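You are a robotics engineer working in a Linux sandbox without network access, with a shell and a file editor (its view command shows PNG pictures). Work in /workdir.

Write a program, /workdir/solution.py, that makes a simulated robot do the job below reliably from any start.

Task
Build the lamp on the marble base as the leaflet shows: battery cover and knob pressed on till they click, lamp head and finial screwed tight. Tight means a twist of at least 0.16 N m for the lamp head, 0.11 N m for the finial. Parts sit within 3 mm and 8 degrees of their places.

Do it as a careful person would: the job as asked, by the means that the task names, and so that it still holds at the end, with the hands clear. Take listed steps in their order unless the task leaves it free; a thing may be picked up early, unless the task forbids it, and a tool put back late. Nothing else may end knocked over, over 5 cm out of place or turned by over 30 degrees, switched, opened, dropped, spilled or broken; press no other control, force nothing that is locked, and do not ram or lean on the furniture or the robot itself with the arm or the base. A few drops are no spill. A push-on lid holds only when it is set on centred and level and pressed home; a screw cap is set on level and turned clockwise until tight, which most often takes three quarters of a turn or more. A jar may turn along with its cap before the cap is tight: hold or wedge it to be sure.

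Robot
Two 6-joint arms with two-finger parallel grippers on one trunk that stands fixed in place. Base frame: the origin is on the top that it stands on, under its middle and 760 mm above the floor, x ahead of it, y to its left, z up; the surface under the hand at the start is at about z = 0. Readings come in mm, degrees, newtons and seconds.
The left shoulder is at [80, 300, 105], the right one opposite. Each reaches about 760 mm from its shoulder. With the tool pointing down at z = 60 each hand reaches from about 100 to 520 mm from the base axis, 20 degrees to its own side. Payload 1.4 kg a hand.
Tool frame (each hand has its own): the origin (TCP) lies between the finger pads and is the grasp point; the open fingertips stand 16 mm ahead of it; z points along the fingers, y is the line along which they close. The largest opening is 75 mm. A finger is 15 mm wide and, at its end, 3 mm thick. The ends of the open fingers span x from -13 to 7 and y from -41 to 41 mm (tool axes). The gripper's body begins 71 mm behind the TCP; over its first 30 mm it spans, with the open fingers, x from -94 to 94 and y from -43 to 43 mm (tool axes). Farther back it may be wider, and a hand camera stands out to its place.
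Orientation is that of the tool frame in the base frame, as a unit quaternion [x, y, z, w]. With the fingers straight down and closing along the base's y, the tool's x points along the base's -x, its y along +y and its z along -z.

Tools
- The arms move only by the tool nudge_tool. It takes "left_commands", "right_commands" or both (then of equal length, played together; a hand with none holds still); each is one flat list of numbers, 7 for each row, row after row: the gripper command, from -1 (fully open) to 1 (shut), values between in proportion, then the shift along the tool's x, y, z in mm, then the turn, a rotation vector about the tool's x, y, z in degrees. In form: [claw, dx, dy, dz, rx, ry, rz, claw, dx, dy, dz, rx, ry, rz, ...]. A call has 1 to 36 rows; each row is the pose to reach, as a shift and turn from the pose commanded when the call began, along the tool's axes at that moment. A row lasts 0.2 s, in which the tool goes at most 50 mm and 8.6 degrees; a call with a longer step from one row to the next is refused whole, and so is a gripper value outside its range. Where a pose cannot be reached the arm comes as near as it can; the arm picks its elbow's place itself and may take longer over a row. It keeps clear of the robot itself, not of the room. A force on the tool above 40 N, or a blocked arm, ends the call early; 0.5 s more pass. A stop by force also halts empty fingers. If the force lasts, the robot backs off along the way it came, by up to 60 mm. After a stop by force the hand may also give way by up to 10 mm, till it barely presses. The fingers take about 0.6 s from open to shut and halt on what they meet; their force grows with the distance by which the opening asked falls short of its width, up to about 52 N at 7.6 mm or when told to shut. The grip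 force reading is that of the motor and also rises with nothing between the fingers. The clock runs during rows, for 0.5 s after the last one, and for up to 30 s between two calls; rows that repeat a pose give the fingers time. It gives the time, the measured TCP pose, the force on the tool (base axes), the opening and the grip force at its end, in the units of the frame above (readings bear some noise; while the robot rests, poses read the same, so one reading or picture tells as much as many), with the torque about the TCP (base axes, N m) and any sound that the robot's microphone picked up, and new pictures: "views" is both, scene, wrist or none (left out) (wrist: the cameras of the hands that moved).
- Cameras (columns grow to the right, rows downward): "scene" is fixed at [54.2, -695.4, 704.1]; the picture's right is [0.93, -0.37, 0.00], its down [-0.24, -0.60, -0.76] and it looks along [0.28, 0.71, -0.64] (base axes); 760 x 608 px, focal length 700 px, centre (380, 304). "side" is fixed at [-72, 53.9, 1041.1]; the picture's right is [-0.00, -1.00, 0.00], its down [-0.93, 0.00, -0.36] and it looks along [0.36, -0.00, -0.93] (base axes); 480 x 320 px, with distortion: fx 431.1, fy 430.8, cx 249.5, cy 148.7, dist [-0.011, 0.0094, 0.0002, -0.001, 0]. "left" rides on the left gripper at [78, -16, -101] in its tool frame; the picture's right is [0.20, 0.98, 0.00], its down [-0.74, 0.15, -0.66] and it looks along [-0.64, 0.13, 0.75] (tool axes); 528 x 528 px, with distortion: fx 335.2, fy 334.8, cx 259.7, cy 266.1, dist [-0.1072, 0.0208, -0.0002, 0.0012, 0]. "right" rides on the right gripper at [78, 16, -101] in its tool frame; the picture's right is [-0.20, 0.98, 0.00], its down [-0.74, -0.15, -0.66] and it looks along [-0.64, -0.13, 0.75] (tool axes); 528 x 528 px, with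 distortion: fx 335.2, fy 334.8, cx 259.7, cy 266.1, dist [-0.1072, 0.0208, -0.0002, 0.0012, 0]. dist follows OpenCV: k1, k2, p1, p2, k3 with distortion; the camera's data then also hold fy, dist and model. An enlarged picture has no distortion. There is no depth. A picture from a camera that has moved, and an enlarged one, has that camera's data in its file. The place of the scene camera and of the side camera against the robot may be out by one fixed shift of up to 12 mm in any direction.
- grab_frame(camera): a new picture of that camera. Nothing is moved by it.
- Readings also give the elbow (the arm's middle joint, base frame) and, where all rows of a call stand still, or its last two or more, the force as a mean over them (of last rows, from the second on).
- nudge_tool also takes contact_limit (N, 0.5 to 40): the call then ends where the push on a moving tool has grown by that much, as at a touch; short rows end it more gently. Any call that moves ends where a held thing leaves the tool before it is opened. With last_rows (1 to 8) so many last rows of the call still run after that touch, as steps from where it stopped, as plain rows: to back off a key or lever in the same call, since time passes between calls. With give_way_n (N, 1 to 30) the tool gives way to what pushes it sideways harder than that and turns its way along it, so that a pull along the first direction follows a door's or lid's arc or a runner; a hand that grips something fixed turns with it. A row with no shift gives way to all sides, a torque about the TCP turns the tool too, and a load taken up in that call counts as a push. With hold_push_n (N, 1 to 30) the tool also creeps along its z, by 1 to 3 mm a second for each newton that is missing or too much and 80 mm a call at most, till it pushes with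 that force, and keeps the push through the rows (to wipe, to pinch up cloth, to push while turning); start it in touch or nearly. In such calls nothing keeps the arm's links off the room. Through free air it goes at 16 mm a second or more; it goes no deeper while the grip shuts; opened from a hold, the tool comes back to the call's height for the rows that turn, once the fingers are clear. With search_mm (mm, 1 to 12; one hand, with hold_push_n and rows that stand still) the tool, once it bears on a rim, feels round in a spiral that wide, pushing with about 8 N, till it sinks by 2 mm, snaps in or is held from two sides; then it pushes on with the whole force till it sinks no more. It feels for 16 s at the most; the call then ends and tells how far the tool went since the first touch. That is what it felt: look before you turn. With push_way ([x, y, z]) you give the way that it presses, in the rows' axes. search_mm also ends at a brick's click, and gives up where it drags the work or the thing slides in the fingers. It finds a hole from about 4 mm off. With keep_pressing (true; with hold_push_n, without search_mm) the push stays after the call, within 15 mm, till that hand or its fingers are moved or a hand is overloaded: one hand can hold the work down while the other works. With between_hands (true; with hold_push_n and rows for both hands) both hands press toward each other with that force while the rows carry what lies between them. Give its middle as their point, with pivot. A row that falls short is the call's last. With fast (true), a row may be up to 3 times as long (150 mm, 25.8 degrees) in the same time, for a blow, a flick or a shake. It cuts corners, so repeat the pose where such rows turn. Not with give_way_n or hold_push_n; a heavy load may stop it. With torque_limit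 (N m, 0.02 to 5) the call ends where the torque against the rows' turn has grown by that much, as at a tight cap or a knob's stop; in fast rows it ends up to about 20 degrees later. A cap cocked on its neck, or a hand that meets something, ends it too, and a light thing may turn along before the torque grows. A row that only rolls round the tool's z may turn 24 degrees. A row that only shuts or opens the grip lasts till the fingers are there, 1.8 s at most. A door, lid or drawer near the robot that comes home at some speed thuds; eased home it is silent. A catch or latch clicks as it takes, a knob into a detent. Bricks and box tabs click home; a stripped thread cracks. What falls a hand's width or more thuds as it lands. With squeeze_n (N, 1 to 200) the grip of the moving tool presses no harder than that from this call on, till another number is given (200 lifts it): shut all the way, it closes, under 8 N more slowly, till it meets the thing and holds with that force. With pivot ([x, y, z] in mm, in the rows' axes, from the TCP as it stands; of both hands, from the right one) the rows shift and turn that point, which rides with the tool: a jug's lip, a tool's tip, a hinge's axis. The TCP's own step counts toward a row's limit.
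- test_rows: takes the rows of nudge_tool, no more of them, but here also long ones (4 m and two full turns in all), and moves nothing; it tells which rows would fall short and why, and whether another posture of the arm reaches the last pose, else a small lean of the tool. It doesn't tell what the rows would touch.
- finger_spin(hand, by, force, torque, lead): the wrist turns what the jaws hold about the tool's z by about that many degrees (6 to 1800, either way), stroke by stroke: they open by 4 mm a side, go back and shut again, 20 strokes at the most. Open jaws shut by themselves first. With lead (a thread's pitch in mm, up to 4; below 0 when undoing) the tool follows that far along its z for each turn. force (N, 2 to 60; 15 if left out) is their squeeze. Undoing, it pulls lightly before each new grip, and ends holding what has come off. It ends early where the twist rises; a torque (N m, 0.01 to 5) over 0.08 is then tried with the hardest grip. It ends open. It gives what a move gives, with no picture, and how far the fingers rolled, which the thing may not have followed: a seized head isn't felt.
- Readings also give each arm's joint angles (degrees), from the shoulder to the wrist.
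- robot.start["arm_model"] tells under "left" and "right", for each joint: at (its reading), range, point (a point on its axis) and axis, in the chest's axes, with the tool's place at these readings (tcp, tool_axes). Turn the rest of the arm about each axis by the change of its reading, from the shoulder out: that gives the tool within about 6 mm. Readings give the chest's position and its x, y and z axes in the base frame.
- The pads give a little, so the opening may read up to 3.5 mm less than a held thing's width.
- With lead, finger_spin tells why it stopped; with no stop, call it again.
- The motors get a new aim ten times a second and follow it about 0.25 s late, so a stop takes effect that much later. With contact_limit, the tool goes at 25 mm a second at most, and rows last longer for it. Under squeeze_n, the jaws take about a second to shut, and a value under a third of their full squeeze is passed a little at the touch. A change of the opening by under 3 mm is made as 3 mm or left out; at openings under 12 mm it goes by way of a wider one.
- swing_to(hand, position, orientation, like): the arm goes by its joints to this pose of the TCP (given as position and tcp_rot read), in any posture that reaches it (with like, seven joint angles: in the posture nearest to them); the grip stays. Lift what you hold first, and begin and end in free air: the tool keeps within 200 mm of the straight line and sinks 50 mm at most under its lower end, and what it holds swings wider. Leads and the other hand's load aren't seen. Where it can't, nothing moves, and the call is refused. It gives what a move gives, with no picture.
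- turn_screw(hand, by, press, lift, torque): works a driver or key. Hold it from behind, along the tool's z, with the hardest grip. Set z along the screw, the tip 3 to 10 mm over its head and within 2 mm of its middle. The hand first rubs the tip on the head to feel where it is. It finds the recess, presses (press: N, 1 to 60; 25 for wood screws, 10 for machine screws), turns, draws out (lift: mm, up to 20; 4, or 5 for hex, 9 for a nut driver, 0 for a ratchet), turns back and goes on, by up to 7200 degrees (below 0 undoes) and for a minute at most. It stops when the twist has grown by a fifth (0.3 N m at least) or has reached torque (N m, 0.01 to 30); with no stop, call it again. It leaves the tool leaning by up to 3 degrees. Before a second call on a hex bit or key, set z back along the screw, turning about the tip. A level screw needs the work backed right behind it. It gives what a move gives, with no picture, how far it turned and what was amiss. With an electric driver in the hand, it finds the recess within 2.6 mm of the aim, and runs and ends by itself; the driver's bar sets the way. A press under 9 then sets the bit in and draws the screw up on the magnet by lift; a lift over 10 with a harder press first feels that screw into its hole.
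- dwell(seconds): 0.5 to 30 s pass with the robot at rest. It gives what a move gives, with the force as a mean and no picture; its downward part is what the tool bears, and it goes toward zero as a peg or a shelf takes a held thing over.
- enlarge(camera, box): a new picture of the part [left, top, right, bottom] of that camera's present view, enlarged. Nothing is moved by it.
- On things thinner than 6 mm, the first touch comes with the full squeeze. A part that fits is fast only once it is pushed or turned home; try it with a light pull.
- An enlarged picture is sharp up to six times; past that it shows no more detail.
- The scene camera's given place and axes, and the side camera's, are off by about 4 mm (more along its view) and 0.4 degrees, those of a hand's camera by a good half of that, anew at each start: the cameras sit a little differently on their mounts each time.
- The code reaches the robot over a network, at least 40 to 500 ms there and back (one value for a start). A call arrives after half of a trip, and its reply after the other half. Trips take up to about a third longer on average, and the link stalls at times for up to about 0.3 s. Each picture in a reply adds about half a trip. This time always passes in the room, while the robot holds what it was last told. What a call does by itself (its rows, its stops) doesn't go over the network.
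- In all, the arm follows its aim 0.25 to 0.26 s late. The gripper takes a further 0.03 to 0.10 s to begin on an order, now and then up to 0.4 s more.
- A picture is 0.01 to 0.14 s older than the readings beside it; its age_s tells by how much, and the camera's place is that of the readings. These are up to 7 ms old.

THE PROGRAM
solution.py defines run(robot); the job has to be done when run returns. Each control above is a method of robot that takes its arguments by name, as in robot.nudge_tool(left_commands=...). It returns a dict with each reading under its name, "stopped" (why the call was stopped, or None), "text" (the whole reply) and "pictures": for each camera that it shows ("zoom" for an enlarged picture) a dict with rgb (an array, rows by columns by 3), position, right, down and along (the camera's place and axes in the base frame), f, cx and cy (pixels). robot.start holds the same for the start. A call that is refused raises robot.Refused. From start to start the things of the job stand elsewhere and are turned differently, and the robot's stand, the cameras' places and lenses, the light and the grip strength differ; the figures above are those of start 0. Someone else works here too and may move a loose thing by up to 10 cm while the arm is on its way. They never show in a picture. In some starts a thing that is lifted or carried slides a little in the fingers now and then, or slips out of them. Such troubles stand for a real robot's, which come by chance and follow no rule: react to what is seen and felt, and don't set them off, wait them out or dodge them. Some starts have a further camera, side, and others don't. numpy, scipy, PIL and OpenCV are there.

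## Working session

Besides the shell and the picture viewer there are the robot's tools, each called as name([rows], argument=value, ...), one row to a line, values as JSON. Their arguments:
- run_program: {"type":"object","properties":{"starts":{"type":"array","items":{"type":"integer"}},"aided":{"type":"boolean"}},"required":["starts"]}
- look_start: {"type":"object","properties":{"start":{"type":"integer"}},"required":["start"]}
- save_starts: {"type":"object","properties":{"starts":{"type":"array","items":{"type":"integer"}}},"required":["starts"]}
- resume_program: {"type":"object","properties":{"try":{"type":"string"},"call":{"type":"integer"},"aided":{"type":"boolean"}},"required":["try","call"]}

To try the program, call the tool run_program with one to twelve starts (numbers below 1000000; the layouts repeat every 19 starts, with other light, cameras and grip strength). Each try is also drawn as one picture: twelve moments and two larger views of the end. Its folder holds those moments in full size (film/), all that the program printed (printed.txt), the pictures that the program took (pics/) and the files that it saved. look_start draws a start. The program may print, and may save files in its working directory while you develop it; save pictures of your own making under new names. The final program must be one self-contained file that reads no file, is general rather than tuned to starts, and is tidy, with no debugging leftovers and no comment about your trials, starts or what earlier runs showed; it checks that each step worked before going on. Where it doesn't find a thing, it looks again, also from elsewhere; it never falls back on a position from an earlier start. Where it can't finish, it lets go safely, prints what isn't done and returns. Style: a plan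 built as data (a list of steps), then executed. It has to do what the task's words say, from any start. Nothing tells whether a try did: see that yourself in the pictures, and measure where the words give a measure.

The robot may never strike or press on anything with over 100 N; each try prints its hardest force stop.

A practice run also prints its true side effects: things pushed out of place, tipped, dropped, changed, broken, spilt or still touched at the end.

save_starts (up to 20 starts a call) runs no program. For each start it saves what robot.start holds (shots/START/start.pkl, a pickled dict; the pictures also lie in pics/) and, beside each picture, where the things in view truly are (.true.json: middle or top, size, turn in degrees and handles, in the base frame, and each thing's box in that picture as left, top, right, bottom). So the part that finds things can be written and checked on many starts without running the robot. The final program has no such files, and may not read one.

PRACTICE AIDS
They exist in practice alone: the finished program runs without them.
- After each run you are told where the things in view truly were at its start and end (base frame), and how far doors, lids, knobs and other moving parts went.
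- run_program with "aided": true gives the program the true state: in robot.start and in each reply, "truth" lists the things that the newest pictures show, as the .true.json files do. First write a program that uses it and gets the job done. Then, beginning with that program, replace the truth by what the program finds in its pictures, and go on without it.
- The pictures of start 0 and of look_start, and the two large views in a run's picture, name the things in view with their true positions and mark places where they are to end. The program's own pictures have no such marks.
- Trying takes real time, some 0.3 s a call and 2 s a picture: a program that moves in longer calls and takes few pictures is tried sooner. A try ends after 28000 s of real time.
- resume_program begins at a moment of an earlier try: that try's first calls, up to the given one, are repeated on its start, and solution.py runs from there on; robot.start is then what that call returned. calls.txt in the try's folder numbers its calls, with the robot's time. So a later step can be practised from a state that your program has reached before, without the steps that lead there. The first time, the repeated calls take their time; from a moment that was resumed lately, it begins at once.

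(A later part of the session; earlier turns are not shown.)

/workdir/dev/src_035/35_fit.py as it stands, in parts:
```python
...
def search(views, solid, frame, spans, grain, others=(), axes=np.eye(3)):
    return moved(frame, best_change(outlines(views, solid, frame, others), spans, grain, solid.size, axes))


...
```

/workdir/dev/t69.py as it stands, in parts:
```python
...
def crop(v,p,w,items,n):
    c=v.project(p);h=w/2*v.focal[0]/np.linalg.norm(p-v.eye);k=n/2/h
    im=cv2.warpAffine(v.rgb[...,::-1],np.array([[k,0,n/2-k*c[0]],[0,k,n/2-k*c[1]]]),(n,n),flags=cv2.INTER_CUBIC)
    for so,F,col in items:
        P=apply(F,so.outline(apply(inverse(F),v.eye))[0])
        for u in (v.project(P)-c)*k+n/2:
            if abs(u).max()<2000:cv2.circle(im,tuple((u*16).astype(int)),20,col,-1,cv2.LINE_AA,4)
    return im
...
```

```bash
cd /workdir/dev; grep -v "# DEV$" src/80_lamp.py
```

```text
# ---------------------------------------------------------------- building the lamp

STATIONS = [(-140, 0), (-165, 30), (-165, -30), (-110, 50), (-110, -50), (-200, 0)]
APPROACH, GAP = 18.0, 5.0
EASY = -25.0
ATTEMPTS, ENTRIES = 8, 4
PITCH, FIRST_TURN, PROOF_TURN, MOST_STROKES = 1.25, 35.0, 30.0, 70
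# Twists in N m: the noise of a reading, what tells a seated part from a running one, and what would turn the base.
TWIST_NOISE, SEATED_TWIST, MOST_TWIST = 0.04, 0.08, 0.45


@dataclass
class Step:
    """A part, its seat in the frame of the base, and how it gets there."""
    name: str
    seat: tuple
    guide: str          # the thing that it goes onto or into
    gates: tuple        # the heights of its foot at which it has to be lined up with the guide
    finish: str = "rest"
    mouth: float = 0.0  # the height, over its foot, of the hole that the guide enters
    tight: float = 0.0  # the twist, in N m, that a screwed part must bear
    squeeze: float = 0.0    # the grip, in N, under which the fingers slip on it at a twist safely over that

    @property
    def travel(self):
        return self.gates[-1] - self.seat[2]

    def is_entered(self, height):
        """Whether the part, with its foot at this height, is on its guide; a thread lets it hardly sink at first."""
        return height < self.gates[-1] - {"rest": min(4.5, 0.44 * self.travel), "screw": -1.3}.get(self.finish, 1.5)


class Builder:
    def __init__(self, rig, survey):
        self.rig, self.survey, self.things, self.hands = rig, survey, rig.things, Hands(rig)
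        self.built, self.eyes = ["base"], []

    def seat(self, step, yaw=0.0, height=None):
        return self.things["base"][1] @ standing([*step.seat[:2], step.seat[2] if height is None else height], yaw)

    def best_way(self, step, frame, known):
        """The worth of the best way to take a part from a pose straight to its seat, the hold, and its turn there."""
        def worth(hold, yaw):
            gate = self.seat(step, yaw, step.gates[-1])
            key = hold.arm.side, *(gate @ hold.grip)[:3].round(2).ravel()
            if key not in known:
                heights = step.gates[0] - step.gates[-1] + APPROACH, -8
                known[key] = self.hands.worth(step.name, hold, gate, heights, EASE)
            return known[key]

        def whole(hold, yaw):
            twist = 0.5 * worth(hold, yaw - 45) if step.finish == "screw" else 0
            return hold.worth + worth(hold, yaw) + twist, hold, yaw

        yaws = np.arange(0, 360, PARTS[step.name].period or 15)
        ways = itertools.starmap(whole, itertools.product(self.hands.holds(step.name, frame), yaws))
        return max(ways, key=lambda way: way[0], default=(-np.inf, None, 0))

    def best_relay(self, step, known):
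        """The worth of the best way by a free place on the table, the hold, and the poses to let go and to rest in."""
        part, frame = PARTS[step.name], self.things[step.name][1]
        holds, lying = self.hands.holds(step.name, frame), lean_of(frame) > LYING
        best = -np.inf, None, None, None
        for place in floor_under(self.things, apply(self.things["base"][1], np.c_[STATIONS, np.zeros(len(STATIONS))])):
            @functools.cache
            def onward(yaw, lean):
                there = part.resting(place, yaw, lean)
                handiness = len(self.hands.holds(step.name, there)) - 90 - abs(lean) / 3 if lean else -np.inf
                return max(self.best_way(step, there, known)[0], handiness)

            for (rest, release), yaw in itertools.product(part.rightings(frame), range(0, 360, 30 if lying or part.period else 360)):
                settled = part.resting(place, yaw, rest)
                if clearance([(part.solid, settled)], [thing for name, thing in self.things.items() if name != step.name]) < 12:
                    continue
                for hold in sorted(holds, key=lambda hold: -hold.worth)[:16 if lying else 4]:
                    for spin in range(0, 360, 360 if lying or part.period else 30):
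                        let_go = part.resting(place, yaw + spin, release)
                        worth = hold.worth + self.hands.worth(step.name, hold, let_go) - ((release - rest) / 12) ** 2
                        if worth / 2 > best[0] and (worth := worth / 2 + onward(yaw, rest)) > best[0]:
                            best = worth, hold, let_go, settled
            if best[0] > EASY - 5:
                break
        return best

    def choose_axis(self, name):
        """Turns the frame of a fallen part about its axis, so that its x is a good line for the fingers to close on."""
        part, frame = PARTS[name], self.things[name][1]
        if lean_of(frame) > TIPPED and part.period < 90:
            spins = range(0, 180, part.period) if part.period else heading_of(frame[2, :2]) + np.arange(-90, 90, 20)
            frames = [frame @ standing((0, 0, 0), spin) for spin in spins]
            level = [each for each in frames if abs(each[2, 0]) < np.abs(frames)[:, 2, 0].min() + 0.12]
            self.things[name] = part.solid, max(level, key=lambda each: sum(
                np.exp(hold.worth / 10) for hold in self.hands.holds(name, each)))

    def fetch(self, step):
        """Takes a part so that it can go to its seat, if need be after setting it down elsewhere first."""
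        known = {}
        for relays in range(5):
            self.choose_axis(step.name)
            worth, hold, yaw = self.best_way(step, self.things[step.name][1], known)
            relay = self.best_relay(step, known) if worth == -np.inf or worth < EASY and not relays else (-np.inf,)
            if max(worth, relay[0]) == -np.inf:
                break
            if worth >= relay[0]:
                self.hands.take(step.name, hold)
                return hold, yaw
            _, hold, let_go, settled = relay
            self.hands.take(step.name, hold)
            self.hands.set_down(step.name, hold, let_go, settled)
            if lean_of(hold.origin if PARTS[step.name].period else settled) > LYING:
                self.survey.seek([step.name])
                if step.name not in self.things:
                    break
        raise Trouble(f"no grip takes the {step.name} to its seat")

    def lamp(self):
        return [self.things[name] for name in self.built]

    def watch(self, arm, step, goal):
        """Chooses two postures, this arm's own if it will do, from which the part and its guide show from two sides."""
        watcher, solid, lamp = arm.partner, PARTS[step.name].solid, self.lamp()
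        guide, mouth = self.things[step.guide], apply(goal, step.mouth * UP)

        def shows(view):
            shown = (Outline(view, solid, goal, lamp),
                     Outline(view, *guide, lamp + [(solid, goal)],
                             lambda points: np.linalg.norm(apply(guide[1], points) - mouth, axis=1) < 45))
            return np.sqrt(np.prod([edges.lengths @ edges.normals[:, 0] ** 2 for edges in shown]))

        def merit(view):
            across = abs(np.cross(unit((mouth - first.eye) * [1, 1, 0]), unit((mouth - view.eye) * [1, 1, 0]))[2])
            return across * shows(view) * (0.02 + view.inside(view.project(mouth), 70))

        first, self.eyes = self.rig.foresee(arm, arm.q), [(arm, None)]
        for _ in range(2 if step.mouth else 1):
            self.eyes.append((watcher, self.rig.vantage(watcher, mouth, merit, *((90, (-125, 125)) if step.mouth else ()))))
            first = self.rig.foresee(*self.eyes[-1])

    def sight(self, step, frame, spreads, axes=np.eye(3)):
        """A part's pose against the lamp, near where it is thought to be, and how well the pictures show it and the lamp."""
        solid, lamp, views = PARTS[step.name].solid, self.lamp(), []
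        low, high = min(0, step.gates[-1] - frame[2, 3]) + step.mouth - 42, solid.height + 5
        self.eyes.reverse()
        for arm, q in self.eyes:
            if q is not None:
                self.rig.go(arm, q)
            views.append(self.rig.look_closely(arm, apply(frame, (low + high) / 2 * UP), max(135, high - low, 2.2 * solid.radius)))

        def related(span):
            own = list(map(copy.copy, views))
            seen = relate(own, solid, frame, spreads, lamp, apply(frame, step.mouth * UP), span, axes)
            return (seen, own, [PARTS[step.name].shown([view], seen, 0.4, lamp) for view in own],
                    max(support(own, *thing, 0.5, lamp + [(solid, seen)]) for thing in lamp))

        seen, views, sure, lamp_seen = max(map(related, (2.5, 8.5)), key=lambda each: np.mean(each[2]) + each[3])
        return seen, max(sure), lamp_seen

    def measure(self, arm, step):
        """Measures the held part against the lamp."""
        solid, held = arm.load
        seen, sure, lamp_seen = self.sight(step, arm.tool() @ held, [2, 2, 2, 1, 3, 1], arm.tool()[:3, :3])
        if lamp_seen < BARELY_SEEN and self.survey.has_base_moved():
            raise Moved("base")
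        if sure < BARELY_SEEN:
            raise Trouble(f"the {step.name} is not in the fingers as it should be")
        if sure < WELL_SEEN and seen[2, 3] > step.gates[0] + 2 * GAP:
            self.hands.inspect(arm, step.name)
        arm.load = solid, inverse(arm.tool()) @ seen
        return seen

    def aim(self, step, yaw, height):
        """The part's pose at a height on the axis of its guide."""
        goal, guide = self.seat(step, yaw, height), self.things[step.guide][1]
        if step.guide != "base":
            goal[:2, 3] = (guide[:3, 3] + (height - guide[2, 3]) * guide[:3, 2])[:2]
        return goal

    def bring(self, arm, step, goal, sideways=0.45, height=1.6, tries=8):
        """Settles the held part on a pose."""
        held, heading = arm.load[1], 0.8 if PARTS[step.name].period == 180 else 3.0
        return arm.settle(goal @ inverse(held), apply(held, step.mouth * UP), (sideways, height, 1.3, heading), tries)

    def present(self, arm, step, yaw):
        """Carries the held part to a little over its guide, with the other hand watching."""
        self.rig.reach(arm, self.aim(step, yaw, step.gates[0] + APPROACH) @ inverse(arm.load[1]))
        if step.mouth:
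            arm.glide(self.aim(step, yaw, step.gates[-1] + APPROACH) @ inverse(arm.load[1]), 15)
        self.watch(arm, step, self.aim(step, yaw, step.gates[-1] + GAP))
        self.measure(arm, step)
        for gate in step.gates[1:-1]:
            arm.glide(self.aim(step, yaw, gate + GAP) @ inverse(arm.load[1]), 15)
            for height in (gate + GAP, gate - GAP):
                self.bring(arm, step, self.aim(step, yaw, height), 1.0, 2.5, 3)
        arm.glide(self.aim(step, yaw, step.gates[-1] + GAP) @ inverse(arm.load[1]), 15)

    def enter(self, arm, step, yaw):
        """Lines the held part up with its guide and eases it a little way on; tells whether it has gone on straight."""
        gate, over = (self.aim(step, yaw, step.gates[-1] + gap) for gap in (0, GAP))
        arm.sounds = arm.partner.sounds = ""
        for _ in range(3):
            self.bring(arm, step, over)
            if np.linalg.norm(apply(inverse(over) @ self.measure(arm, step), step.mouth * UP)[:2]) < 1.0:
                break
        self.bring(arm, step, over)
        for depth in (-2, 0.5, 3, 5.5, 8.5)[:5 if step.travel > 15 else 4]:
            self.bring(arm, step, shifted(gate, -depth * UP), 0.7, 1.5, 4 if depth < 1 else 2)
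        seen = self.measure(arm, step)
        if step.finish in ("push", "click") and not self.is_on(step, seen) and np.linalg.norm((seen - gate)[:2, 3]) < 1.3:
            self.push(arm, shifted(gate, -3 * UP), 8)
            seen = self.measure(arm, step)
        return self.is_on(step, seen) and (lean_of(seen) < 3.8 or self.has_clicked())

    def lower(self, arm, step, yaw):
        """Lowers the part till it is seated or the palm comes near the rod, and gives how far it stays short of that."""
        goal = self.aim(step, yaw, step.seat[2]) @ inverse(arm.load[1])
        while clearance([(PALM, goal), (CAMERA, goal)], self.things.values()) < 4 and goal[2, 3] < arm.tool()[2, 3]:
            goal = shifted(goal, 2 * UP)
        arm.glide(goal, 12, free=False)
        return (arm.tool() - goal)[2, 3]

    def push(self, arm, goal, force):
        """Pushes the held part down toward a pose, for a moment, with so many N."""
        if (q := arm.chain.solve(goal @ inverse(arm.load[1]), arm.q)) is not None:
            arm.send([q + arm.pushing(q, -share * force * UP) for share in (0.3, 0.6, 0.85, 1, 1, 1, 0.6, 0.2, 0)])

    def press(self, arm, step, yaw):
        """Pushes the held part down, harder and harder, till it clicks or, if it has no catch, till it is seated."""
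        arm.set_opening(0, squeeze_n=45)
        for force in (14, 24, 34, 42):
            self.push(arm, self.aim(step, yaw, step.seat[2]), force)
            if step.finish == "click" and self.has_clicked():
                return
            if step.finish == "push" and self.height(step, self.measure(arm, step)) < 0.6 + force / 25:
                return
        raise Trouble(f"the {step.name} does not go home")

    def height(self, step, frame):
        """How far a part is over its seat."""
        return (frame - self.seat(step))[2, 3]

    def best_sweep(self, step):
        """The hold with which a hand can circle farthest round a part on the lamp, at its start, and how far."""
        part, frame, sweeps = PARTS[step.name], self.things[step.name][1], []
        for arm, tilt in itertools.product(self.rig.arms.values(), part.tilts):
            facing, run = heading_of(apply(inverse(frame), arm.chain.points[0])) + 180, 0
            for heading in facing + np.arange(-70, 71, 5):
                hold = Hold(arm, part.grip(heading, tilt), part.width)
                run = run + 5 if self.hands.worth(step.name, hold, frame, (2, -8)) > -12 else 0
                sweeps.append((run - 15, hold))
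        sweep, hold = max(sweeps, key=lambda each: each[0])
        if sweep < 25:
            raise Trouble(f"no hand has room to turn the {step.name}")
        hold.grip = standing((0, 0, 0), -5) @ hold.grip
        return hold, sweep

    def is_fast(self, arm):
        """Tries with a light pull whether the held part is fixed."""
        before = arm.tool()
        arm.glide(shifted(before, 4.5 * UP), 10, free=False)
        return (arm.tool() - before)[2, 3] < 2.8

    def twist(self, arm, pivot, angle, limit):
        """Circles clockwise round a pivot, and gives the twist read at the end, or infinity if it passed the limit."""
        try:
            arm.circle(arm.tool(), pivot, -angle, push=0.7, free=False, torque_limit=limit)
        except Stopped as stop:
            if "torque" not in str(stop):
                raise
            return np.inf
        return arm.reply[f"{arm.side}_torque"][2]

    def idle_twist(self, arm, pivot, angle):
        """The twist that friction in the joints shows after a stroke with open fingers."""
        readings = [self.twist(arm, pivot, angle, 5)]
        readings += [self.rig.robot.dwell(seconds=0.5)[f"{arm.side}_torque"][2] for _ in range(4)]
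        return np.mean(readings)

    def screw(self, step):
        """Turns a part that is started on its thread, stroke by stroke, till it has twice borne more than it must.

        Long strokes end at the first resistance; short ones, in which the fingers may slip, then tighten the part."""
        hold, sweep = self.best_sweep(step)
        arm, tool, pivot = hold.arm, self.things[step.name][1] @ hold.grip, self.things[step.name][1][:3, 3]
        last, hold.grip = (standing((0, 0, 0), -angle) @ hold.grip for angle in (sweep, sweep / 2))
        self.hands.straddle(step.name, hold, tool, turned(tool, -sweep * UP, pivot))
        frame = self.things[step.name][1]
        pivot, floor = frame[:3, 3], frame[2, 3] - max(self.height(step, frame), 0)
        idle = self.idle_twist(arm, pivot, sweep / 2)
        squeeze, resists, proofs = step.squeeze, False, 0
        for _ in range(MOST_STROKES):
            angle = min(sweep, PROOF_TURN) if resists else sweep
            tool = standing(pivot, heading_of(frame[:3, 0]) + angle) @ last
            back = turn_of(tool @ inverse(arm.tool()))[2]
            arm.circle(turned(tool, -back * UP, pivot), pivot, back)
            arm.settle(tool, PAD, (1.5, 1.5, 1.5, 4), 3)
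            self.hands.close(step.name, hold, squeeze)
            before = arm.tool()
            felt = self.twist(arm, pivot, angle, MOST_TWIST if resists else step.tight + SEATED_TWIST) - idle
            change = arm.tool() @ inverse(before)
            arm.set_opening(hold.width + PLAY)
            if turn_of(change)[2] < -40:
                drift = (apply(change, pivot) - pivot)[:2]
                pivot[:2] += np.clip(0.5 * np.linalg.solve(np.eye(2) - change[:2, :2], drift), -1, 1)
            pivot[2] = max(floor, pivot[2] + PITCH * turn_of(change)[2] / 360)
            if resists and felt > step.tight + TWIST_NOISE:
                proofs += 1
            elif resists and felt > SEATED_TWIST:
                squeeze = min(1.12 * squeeze, 48)
            resists = felt > SEATED_TWIST
            if proofs == 2:
                self.hands.back_off(arm)
                return
        raise Trouble(f"the {step.name} does not get tight")

    def is_near(self, step, frame):
        return np.linalg.norm((frame - self.seat(step))[:2, 3]) < 15

    def is_on(self, step, frame):
        """Whether a part at this pose is on its guide."""
        x, y, z = apply(inverse(self.seat(step, 0, 0)), frame[:3, 3])
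        return np.hypot(x, y) < 8 and step.is_entered(z)

    def has_clicked(self):
        return any("snap" in arm.sounds for arm in self.rig.arms.values())

    def is_home(self, step, frame):
        """Whether a part on its guide is right down and, if it has a catch, has clicked."""
        return self.height(step, frame) < 1.2 and lean_of(frame) < 4 and (step.finish != "click" or self.has_clicked())

    def find_on_lamp(self, step, frame):
        """Looks for a part on its guide, first from where the hands are and then from better places."""
        part, seat = PARTS[step.name], self.seat(step, heading_of((inverse(self.seat(step)) @ frame)[:3, 0]))
        for anew, guess in ((False, seat), (True, seat), (True, frame)):
            if anew:
                for arm in self.rig.arms.values():
                    self.rig.go(arm, self.rig.vantage(arm, apply(guess, part.solid.middle), lambda view: Outline(
                        view, part.solid, guess, self.lamp()).lengths.sum(), stay=False))
            self.eyes = [(arm, None) for arm in self.rig.arms.values()]
            with contextlib.suppress(Trouble):
                seen, sure, _ = self.sight(step, guess, [1, 1, 3, 1.5, 1.5, 5 * (part.period > 0)])
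                if sure > WELL_SEEN and self.is_on(step, seen):
                    self.things[step.name] = part.solid, seen
                    return True
        return False

    def check(self, step):
        """Makes sure that a part is on its seat."""
        if not self.find_on_lamp(step, self.things[step.name][1]):
            raise Trouble(f"the {step.name} is not on the lamp")
        miss = inverse(self.seat(step)) @ self.things[step.name][1]
        if np.linalg.norm(miss[:3, 3]) > 2.8 or lean_of(miss) > 6:
            raise Trouble(f"the {step.name} is {np.linalg.norm(miss[:3, 3]):.1f} mm off its seat")

    def attempt(self, step):
        """Brings a part from where it is, which may be part of the way onto its guide, to its seat."""
        if step.name not in self.things:
            raise Trouble(f"the {step.name} is not in sight")
        frame = self.things[step.name][1]
        if not self.is_on(step, frame):
            hold, yaw = self.fetch(step)
            self.present(hold.arm, step, yaw)
            for _ in range(ENTRIES):
                if self.enter(hold.arm, step, yaw) and self.seat_held(hold, step, yaw):
                    break
                hold.arm.glide(self.aim(step, yaw, step.gates[-1] + GAP + 2) @ inverse(hold.arm.load[1]), 12, free=False)
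            else:
                raise Trouble(f"the {step.name} does not go on")
        elif step.finish != "screw" and not self.is_home(step, frame):
            hold = max(self.hands.holds(step.name, frame), key=lambda hold: hold.worth, default=None)
            if hold is None:
                raise Trouble(f"no grip reaches the {step.name} on the lamp")
            self.hands.grasp(step.name, hold)
            self.watch(hold.arm, step, frame)
            if not self.seat_held(hold, step, heading_of((inverse(self.seat(step)) @ frame)[:3, 0])):
                raise Trouble(f"the {step.name} is stuck")
        if step.finish == "screw":
            self.screw(step)
        self.check(step)

    def seat_held(self, hold, step, yaw):
        """Seats a held part that is on its guide, or starts it on its thread, and lets go; tells whether it could."""
        arm = hold.arm
        if step.finish == "screw":
            frame = arm.tool() @ arm.load[1]
            self.rig.go(arm.partner, arm.partner.rest)
            arm.circle(arm.tool(), frame[:3, 3], -FIRST_TURN, push=1.5, free=False)
            if not self.is_fast(arm):
                return False
            frame = self.aim(step, yaw, step.gates[-1] - 0.5)
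        else:
            short = self.lower(arm, step, yaw)
            if step.finish != "rest":
                self.press(arm, step, yaw)
            elif short > 6:
                return False
            frame = arm.tool() @ arm.load[1]
        self.hands.let_go(step.name, hold, frame)
        return True

    def free_hands(self, step):
        """Leaves a held part on its guide or puts it back, and draws both hands clear of things."""
        if hold := self.hands.hold:
            hold.arm.set_opening(0)
            frame = hold.arm.tool() @ hold.arm.load[1]
            if hold.arm.opening < 3 or self.is_on(step, frame) and (step.finish != "screw" or self.is_fast(hold.arm)):
                self.hands.let_go(step.name, hold, frame)
            else:
                if self.is_near(step, frame):
                    hold.arm.glide(shifted(hold.arm.tool(), max(step.gates[0] + APPROACH - frame[2, 3], 5) * UP), 15)
                self.hands.put_back(step.name, hold)
        for arm in self.rig.arms.values():
            if self.rig.gap(arm, arm.q) < CLEAR_GAP:
                arm.set_opening(max(arm.asked_opening, arm.opening + EASE * (arm.asked_opening == 0)))
                self.hands.back_off(arm)

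    def recover(self, step, trouble):
        """Frees the hands and finds again what has moved, and the part, on the lamp or on the table."""
        self.free_hands(step)
        if isinstance(trouble, Moved):
            if trouble.names != ["base"]:
                self.survey.seek(trouble.names)
                return
            move = self.survey.seek_base()
            self.things.update({name: (solid, move @ frame) for name, (solid, frame) in zip(self.built, self.lamp())})
        frame = self.things[step.name][1] if step.name in self.things else self.survey.last_seen.get(step.name)
        if frame is None or not (self.is_near(step, frame) and self.find_on_lamp(step, frame)):
            self.survey.seek([step.name])

    def do(self, step):
        setback = None
        for arm in self.rig.arms.values():
            arm.sounds = ""
        for _ in range(ATTEMPTS):
            try:
                if setback:
                    self.recover(step, setback)
                self.attempt(step)
                self.built.append(step.name)
                return
            except Trouble as trouble:
                print(f"{step.name}: {trouble}")
                setback = trouble
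        with contextlib.suppress(Trouble):
            self.free_hands(step)
        raise Trouble(f"the {step.name} could not be fitted")


STUD_TOP = 244.0
PLAN = [
    Step("battery pack", (*WELL, 20), "base", (SLAB_TOP,), "push"),
    Step("dimmer knob", (*STEM, 32), "base", (40.5,), "click"),
    Step("battery cover", (*WELL, 32), "base", (42,), "click"),
    Step("column foot", (0, 0, 32), "base", (ROD_TOP,)),
    Step("clear block", (0, 0, 44), "base", (ROD_TOP,)),
    Step("first ring", (0, 0, 70), "base", (ROD_TOP,)),
    Step("amber block", (0, 0, 80), "base", (ROD_TOP,)),
    Step("second ring", (0, 0, 104), "base", (ROD_TOP,)),
    Step("green block", (0, 0, 114), "base", (ROD_TOP,)),
    Step("third ring", (0, 0, 134), "base", (ROD_TOP,)),
    Step("red bead", (0, 0, 144), "base", (ROD_TOP,)),
    Step("lamp head", (0, 0, 162), "base", (ROD_TOP,), "screw", tight=0.16, squeeze=20),
    Step("diffuser tube", (0, 0, 178), "lamp head", (STUD_TOP, 223, 183)),
    Step("lampshade", (0, 0, 150.5), "lamp head", (STUD_TOP, 171.5), mouth=73),
    Step("finial", (0, 0, 237.3), "lamp head", (STUD_TOP,), "screw", tight=0.11, squeeze=26),
]


def run(robot):
    rig = Rig(robot)
    builder = Builder(rig, Survey(rig))
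    try:
        builder.survey.run()
        for step in PLAN:
            builder.do(step)
        print("The lamp is built.")
    except Trouble as trouble:
        print(f"Giving up: {trouble}. Not fitted: {', '.join(step.name for step in PLAN if step.name not in builder.built)}.")
    try:
        rig.rest()
    except Trouble as trouble:
        print(f"The hands stay where they are: {trouble}.")
```

```bash
cd /workdir; python3 - <<'EOF'
import glob
from PIL import Image, ImageDraw
fs=[sorted(glob.glob(f'runs/035_start{s}/film/11_*.png'))[0] for s in range(200,212)]
print(Image.open(fs[0]).size, Image.open('runs/035_start208/film.png').size)
EOF
```

```text
(640, 400) (1280, 1000)
```

View /workdir/runs/035_start208/film.png

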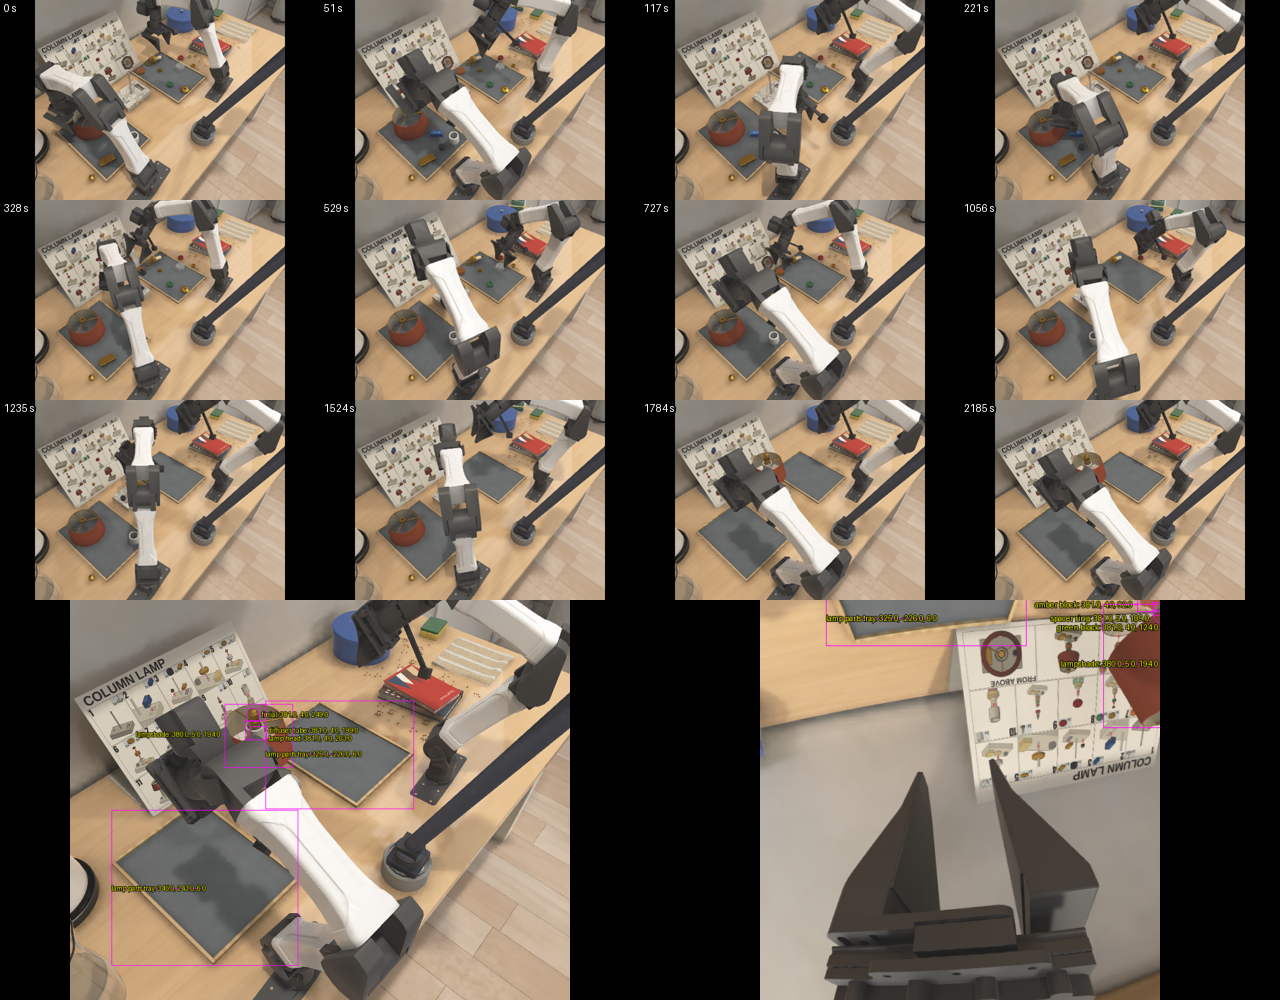

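```bash
cd /workdir; cat runs/035_start208/pics/$(ls runs/035_start208/pics | grep zoom.json | tail -1) | head -c 600; echo; python3 - <<'EOF'
import glob,json,re,numpy as np
from PIL import Image, ImageDraw
T={201:((418,27,110),75),207:((420,32,95),85),206:((393,39,41),40),208:((387,56,41),40),211:((386,123,41),40)}
rows=[]
for s,(p,r) in T.items():
    c=[]
    for f in glob.glob(f'runs/035_start{s}/pics/*.json'):
        if 'true' in f or 'scene' in f or 'side' in f: continue
        d=json.load(open(f)); n=int(re.search(r'pics/(\d+)_',f)[1])
        v=np.array(p)-d['position']; z=v@d['along']
        if z<50: continue
        u=d['cx']+d['f']*(v@d['right'])/z; w=d['cy']+d['f']*(v@d['down'])/z; R=d['f']*r/z
        W,H=Image.open(f[:-5]+'.png').size
        if .6*R<u<W-.6*R and .6*R<w<H-.6*R and (('zoom' in f) or w<330): c.append((n,f,u,w,R))
    c.sort(); print(s,len(c),[x[0] for x in c[-14:]])
    pick=c[-12::2] if len(c)>=12 else c
    row=Image.new('RGB',(250*6,250))
    for i,(n,f,u,w,R) in enumerate(pick[-6:]):
        im=Image.open(f[:-5]+'.png').convert('RGB').crop([int(x) for x in(u-R,w-R,u+R,w+R)]).resize((250,250),Image.LANCZOS)
        ImageDraw.Draw(im).text((3,3),f'{s} #{n}',fill='yellow'); row.paste(im,(250*i,0))
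    rows.append(row)
o=Image.new('RGB',(1500,250*len(rows)))
for i,r in enumerate(rows): o.paste(r,(0,250*i))
o.save('dev/hidden_035.png')
EOF
```

```text
{"position": [147.9, 268.6, 295.7], "right": [0.0507, 0.9869, -0.1534], "down": [0.0006, 0.1535, 0.9882], "along": [0.9987, -0.0502, 0.0072], "f": 1148.3, "cx": 994.7, "cy": 826.7, "age_s": 0.035}
201 21 [32, 37, 39, 67, 71, 96, 98, 435, 438, 471, 523, 525, 559, 791]
207 17 [20, 23, 27, 29, 31, 37, 39, 66, 70, 94, 97, 362, 391, 429]
206 38 [155, 158, 159, 166, 167, 175, 176, 268, 305, 337, 374, 409, 446, 641]
208 52 [260, 292, 342, 369, 372, 411, 435, 438, 453, 489, 497, 760, 762, 764]
211 50 [426, 429, 441, 463, 499, 504, 538, 543, 546, 792, 806, 811, 814, 821]
```

View /workdir/dev/hidden_035.png

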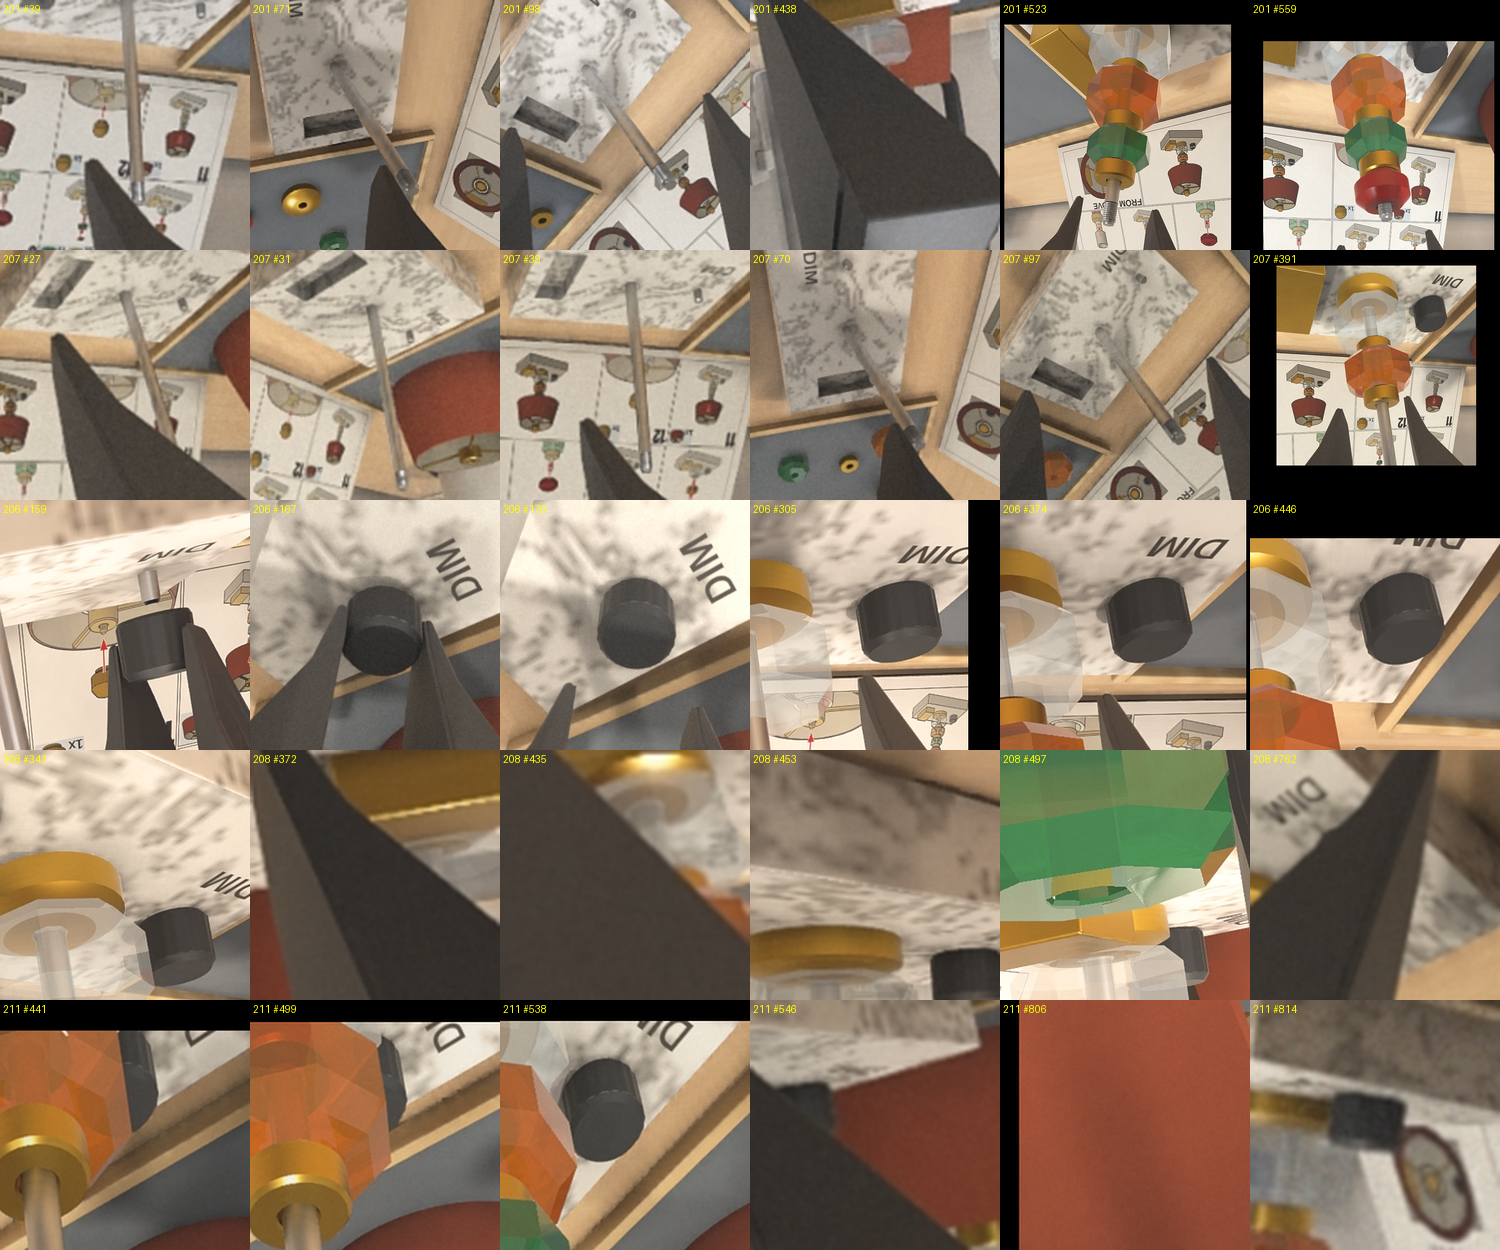

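```bash
cd /workdir; python3 - <<'EOF'
import glob,json,re,numpy as np
from PIL import Image, ImageDraw
def zs(s): return sorted((int(re.search(r'pics/(\d+)_',f)[1]),f) for f in glob.glob(f'runs/035_start{s}/pics/*zoom.png'))
z=zs(207); print([n for n,_ in z])
pick=[x for x in z if 112<=x[0]<=140][:8]+[x for x in z if 455<=x[0]<=545][-16:]
o=Image.new('RGB',(190*8,190*3))
for i,(n,f) in enumerate(pick[:24]):
    im=Image.open(f).convert('RGB').resize((190,190),Image.LANCZOS); ImageDraw.Draw(im).text((3,3),f'207 #{n}',fill='yellow'); o.paste(im,(190*(i%8),190*(i//8)))
o.save('dev/hidden_035b.png')
EOF
for s in $(seq 200 211); do echo "== $s"; cat runs/035_start$s/printed.txt; done
```

```text
[102, 104, 108, 114, 115, 118, 119, 131, 132, 136, 137, 141, 142, 145, 147, 151, 156, 157, 161, 162, 173, 174, 180, 181, 185, 187, 192, 198, 199, 204, 205, 218, 219, 227, 228, 231, 233, 237, 242, 243, 254, 256, 262, 263, 267, 268, 272, 274, 278, 280, 281, 286, 287, 294, 295, 299, 300, 303, 305, 309, 311, 312, 315, 316, 324, 325, 330, 331, 334, 336, 339, 341, 342, 346, 347, 354, 355, 359, 360, 363, 365, 368, 371, 372, 375, 376, 386, 387, 391, 392, 395, 398, 402, 404, 405, 411, 412, 424, 425, 429, 430, 433, 435, 439, 441, 442, 449, 450, 457, 458, 462, 463, 466, 468, 472, 475, 476, 481, 482, 484, 485, 496, 497, 503, 504, 515, 516, 520, 521, 524, 526, 530, 533, 534, 540, 541, 549, 550, 560, 562, 653, 654, 658, 660, 663, 666, 667, 674, 675, 679, 680, 687, 688, 692, 693, 696, 698, 703, 708, 710, 711, 717, 718, 720, 728, 730, 731, 735, 736, 739, 741, 746, 750, 751, 755, 756, 766, 767, 775, 777, 921, 922]
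== 200
battery pack: the left arm stopped in row 8 (left hand): the held thing left the tool
third ring: the third ring is not where it was
The lamp is built.
== 201
The lamp is built.
== 202
lampshade: the left arm stopped in row 6 (left hand): the held thing left the tool
The lamp is built.
== 203
lampshade: the lampshade does not go on
The lamp is built.
== 204
The lamp is built.
== 205
The lamp is built.
== 206
column foot: the column foot is not where it was
The lamp is built.
== 207
The lamp is built.
== 208
amber block: the right arm stopped in row 7 (right hand): the held thing left the tool
second ring: the right arm stopped in row 7 (right hand): the held thing left the tool
lampshade: the lampshade is not where it was
The lamp is built.
== 209
amber block: the amber block is not where it was
The lamp is built.
== 210
The lamp is built.
== 211
green block: the green block is not in the fingers as it should be
The lamp is built.
```

View /workdir/dev/hidden_035b.png

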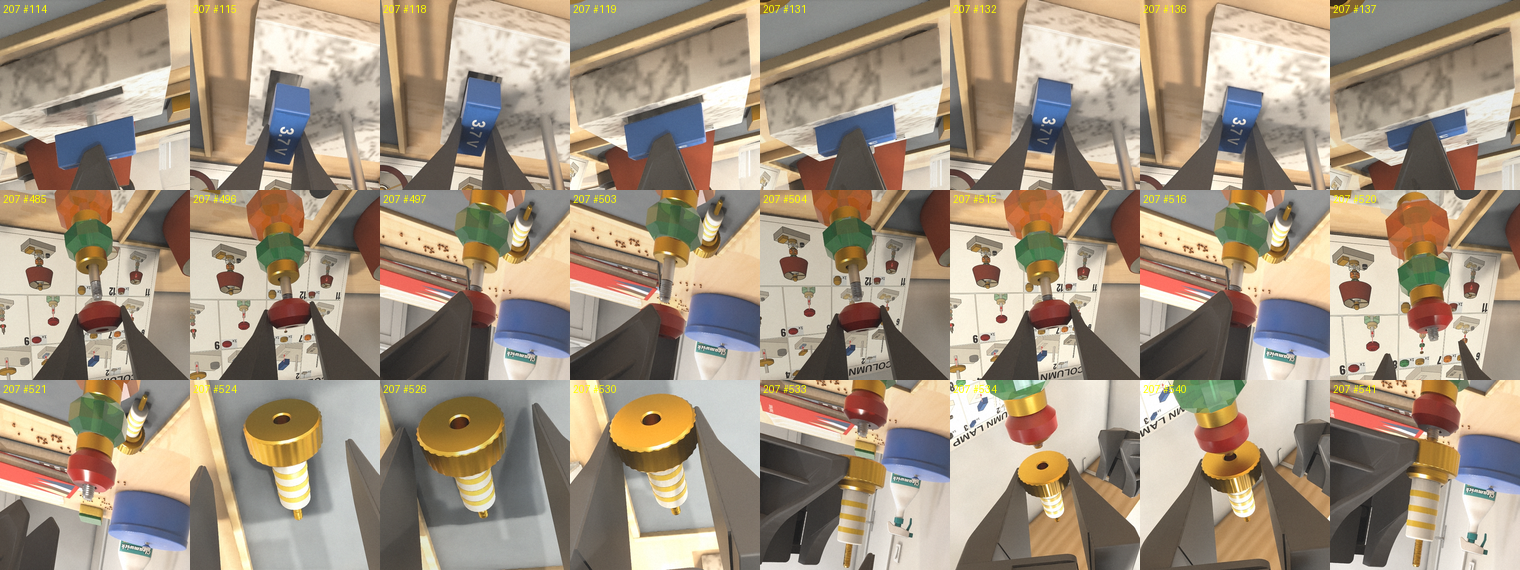

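```bash
cd /workdir; python3 - <<'EOF'
import glob,json,re,numpy as np
from PIL import Image, ImageDraw
def zs(s): return sorted((int(re.search(r'pics/(\d+)_',f)[1]),f) for f in glob.glob(f'runs/035_start{s}/pics/*zoom.png'))
a=[x for x in zs(211) if 398<=x[0]<=485][:24]
b=[x for x in zs(203) if 700<=x[0]<=905]
b=b[::max(1,len(b)//24)][:24]
o=Image.new('RGB',(190*8,190*6))
for k,(s,pick) in enumerate(((211,a),(203,b))):
  for i,(n,f) in enumerate(pick):
    im=Image.open(f).convert('RGB').resize((190,190),Image.LANCZOS); ImageDraw.Draw(im).text((3,3),f'{s} #{n}',fill='yellow'); o.paste(im,(190*(i%8),190*(i//8+3*k)))
o.save('dev/retry_035.png')
EOF
```

```text
(no output)
```

View /workdir/dev/retry_035.png

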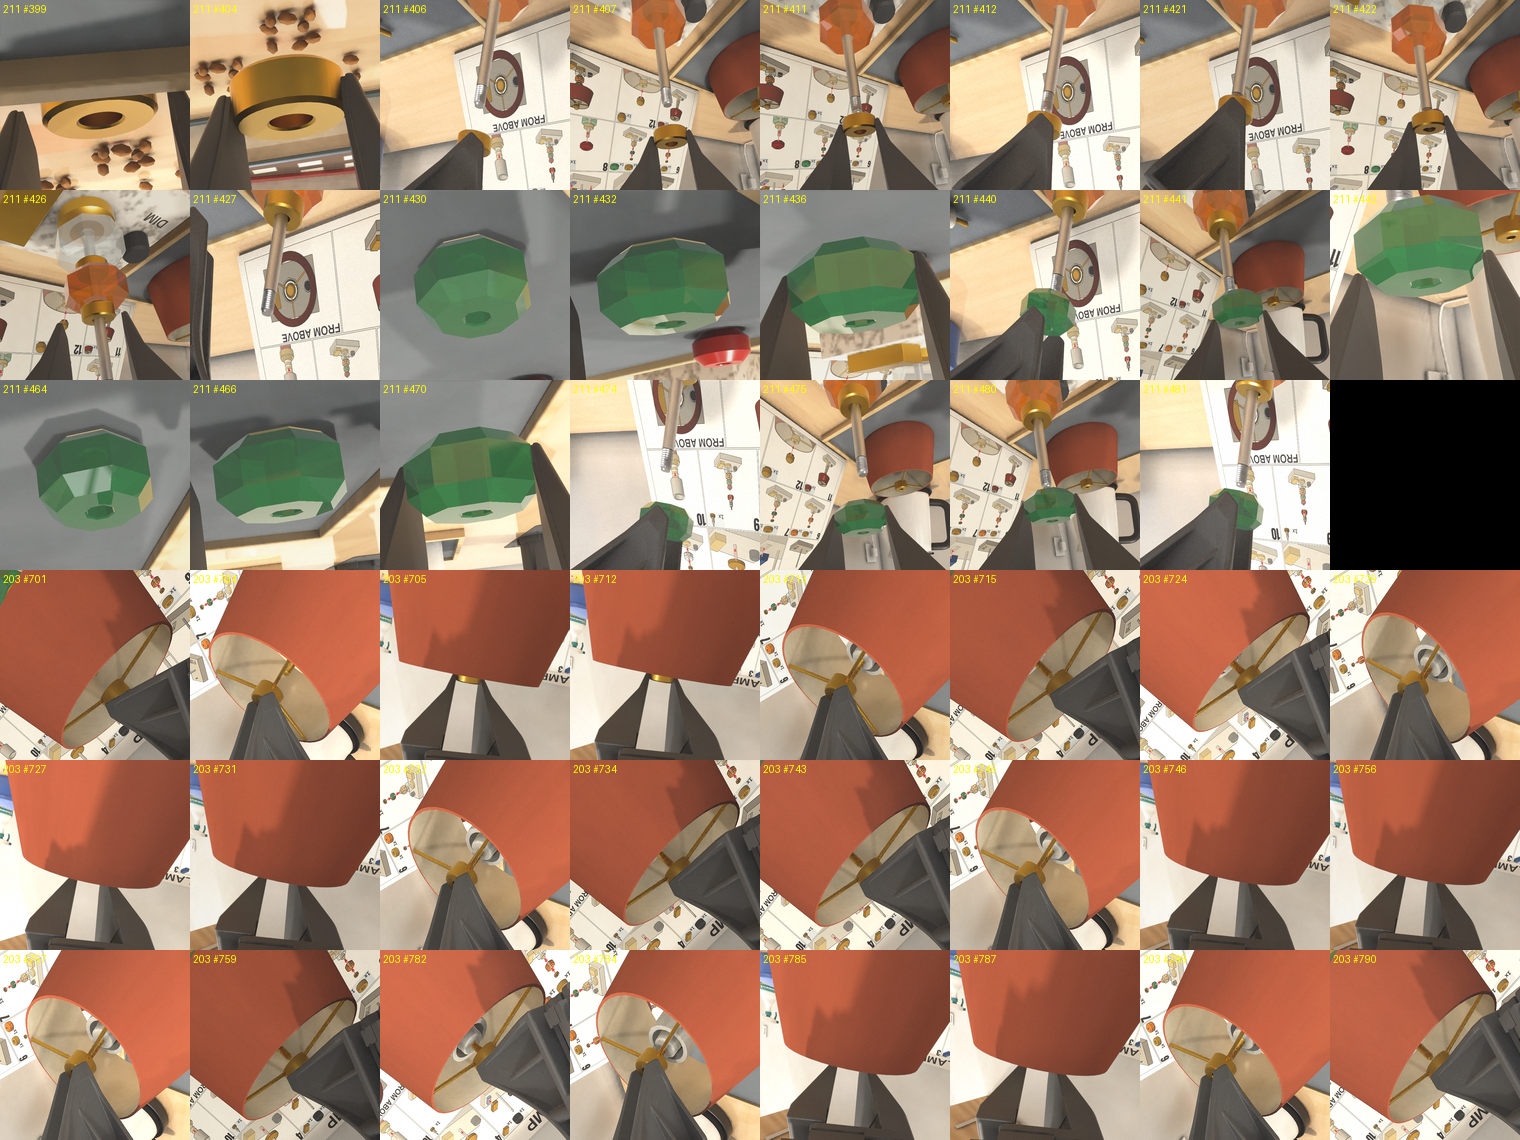

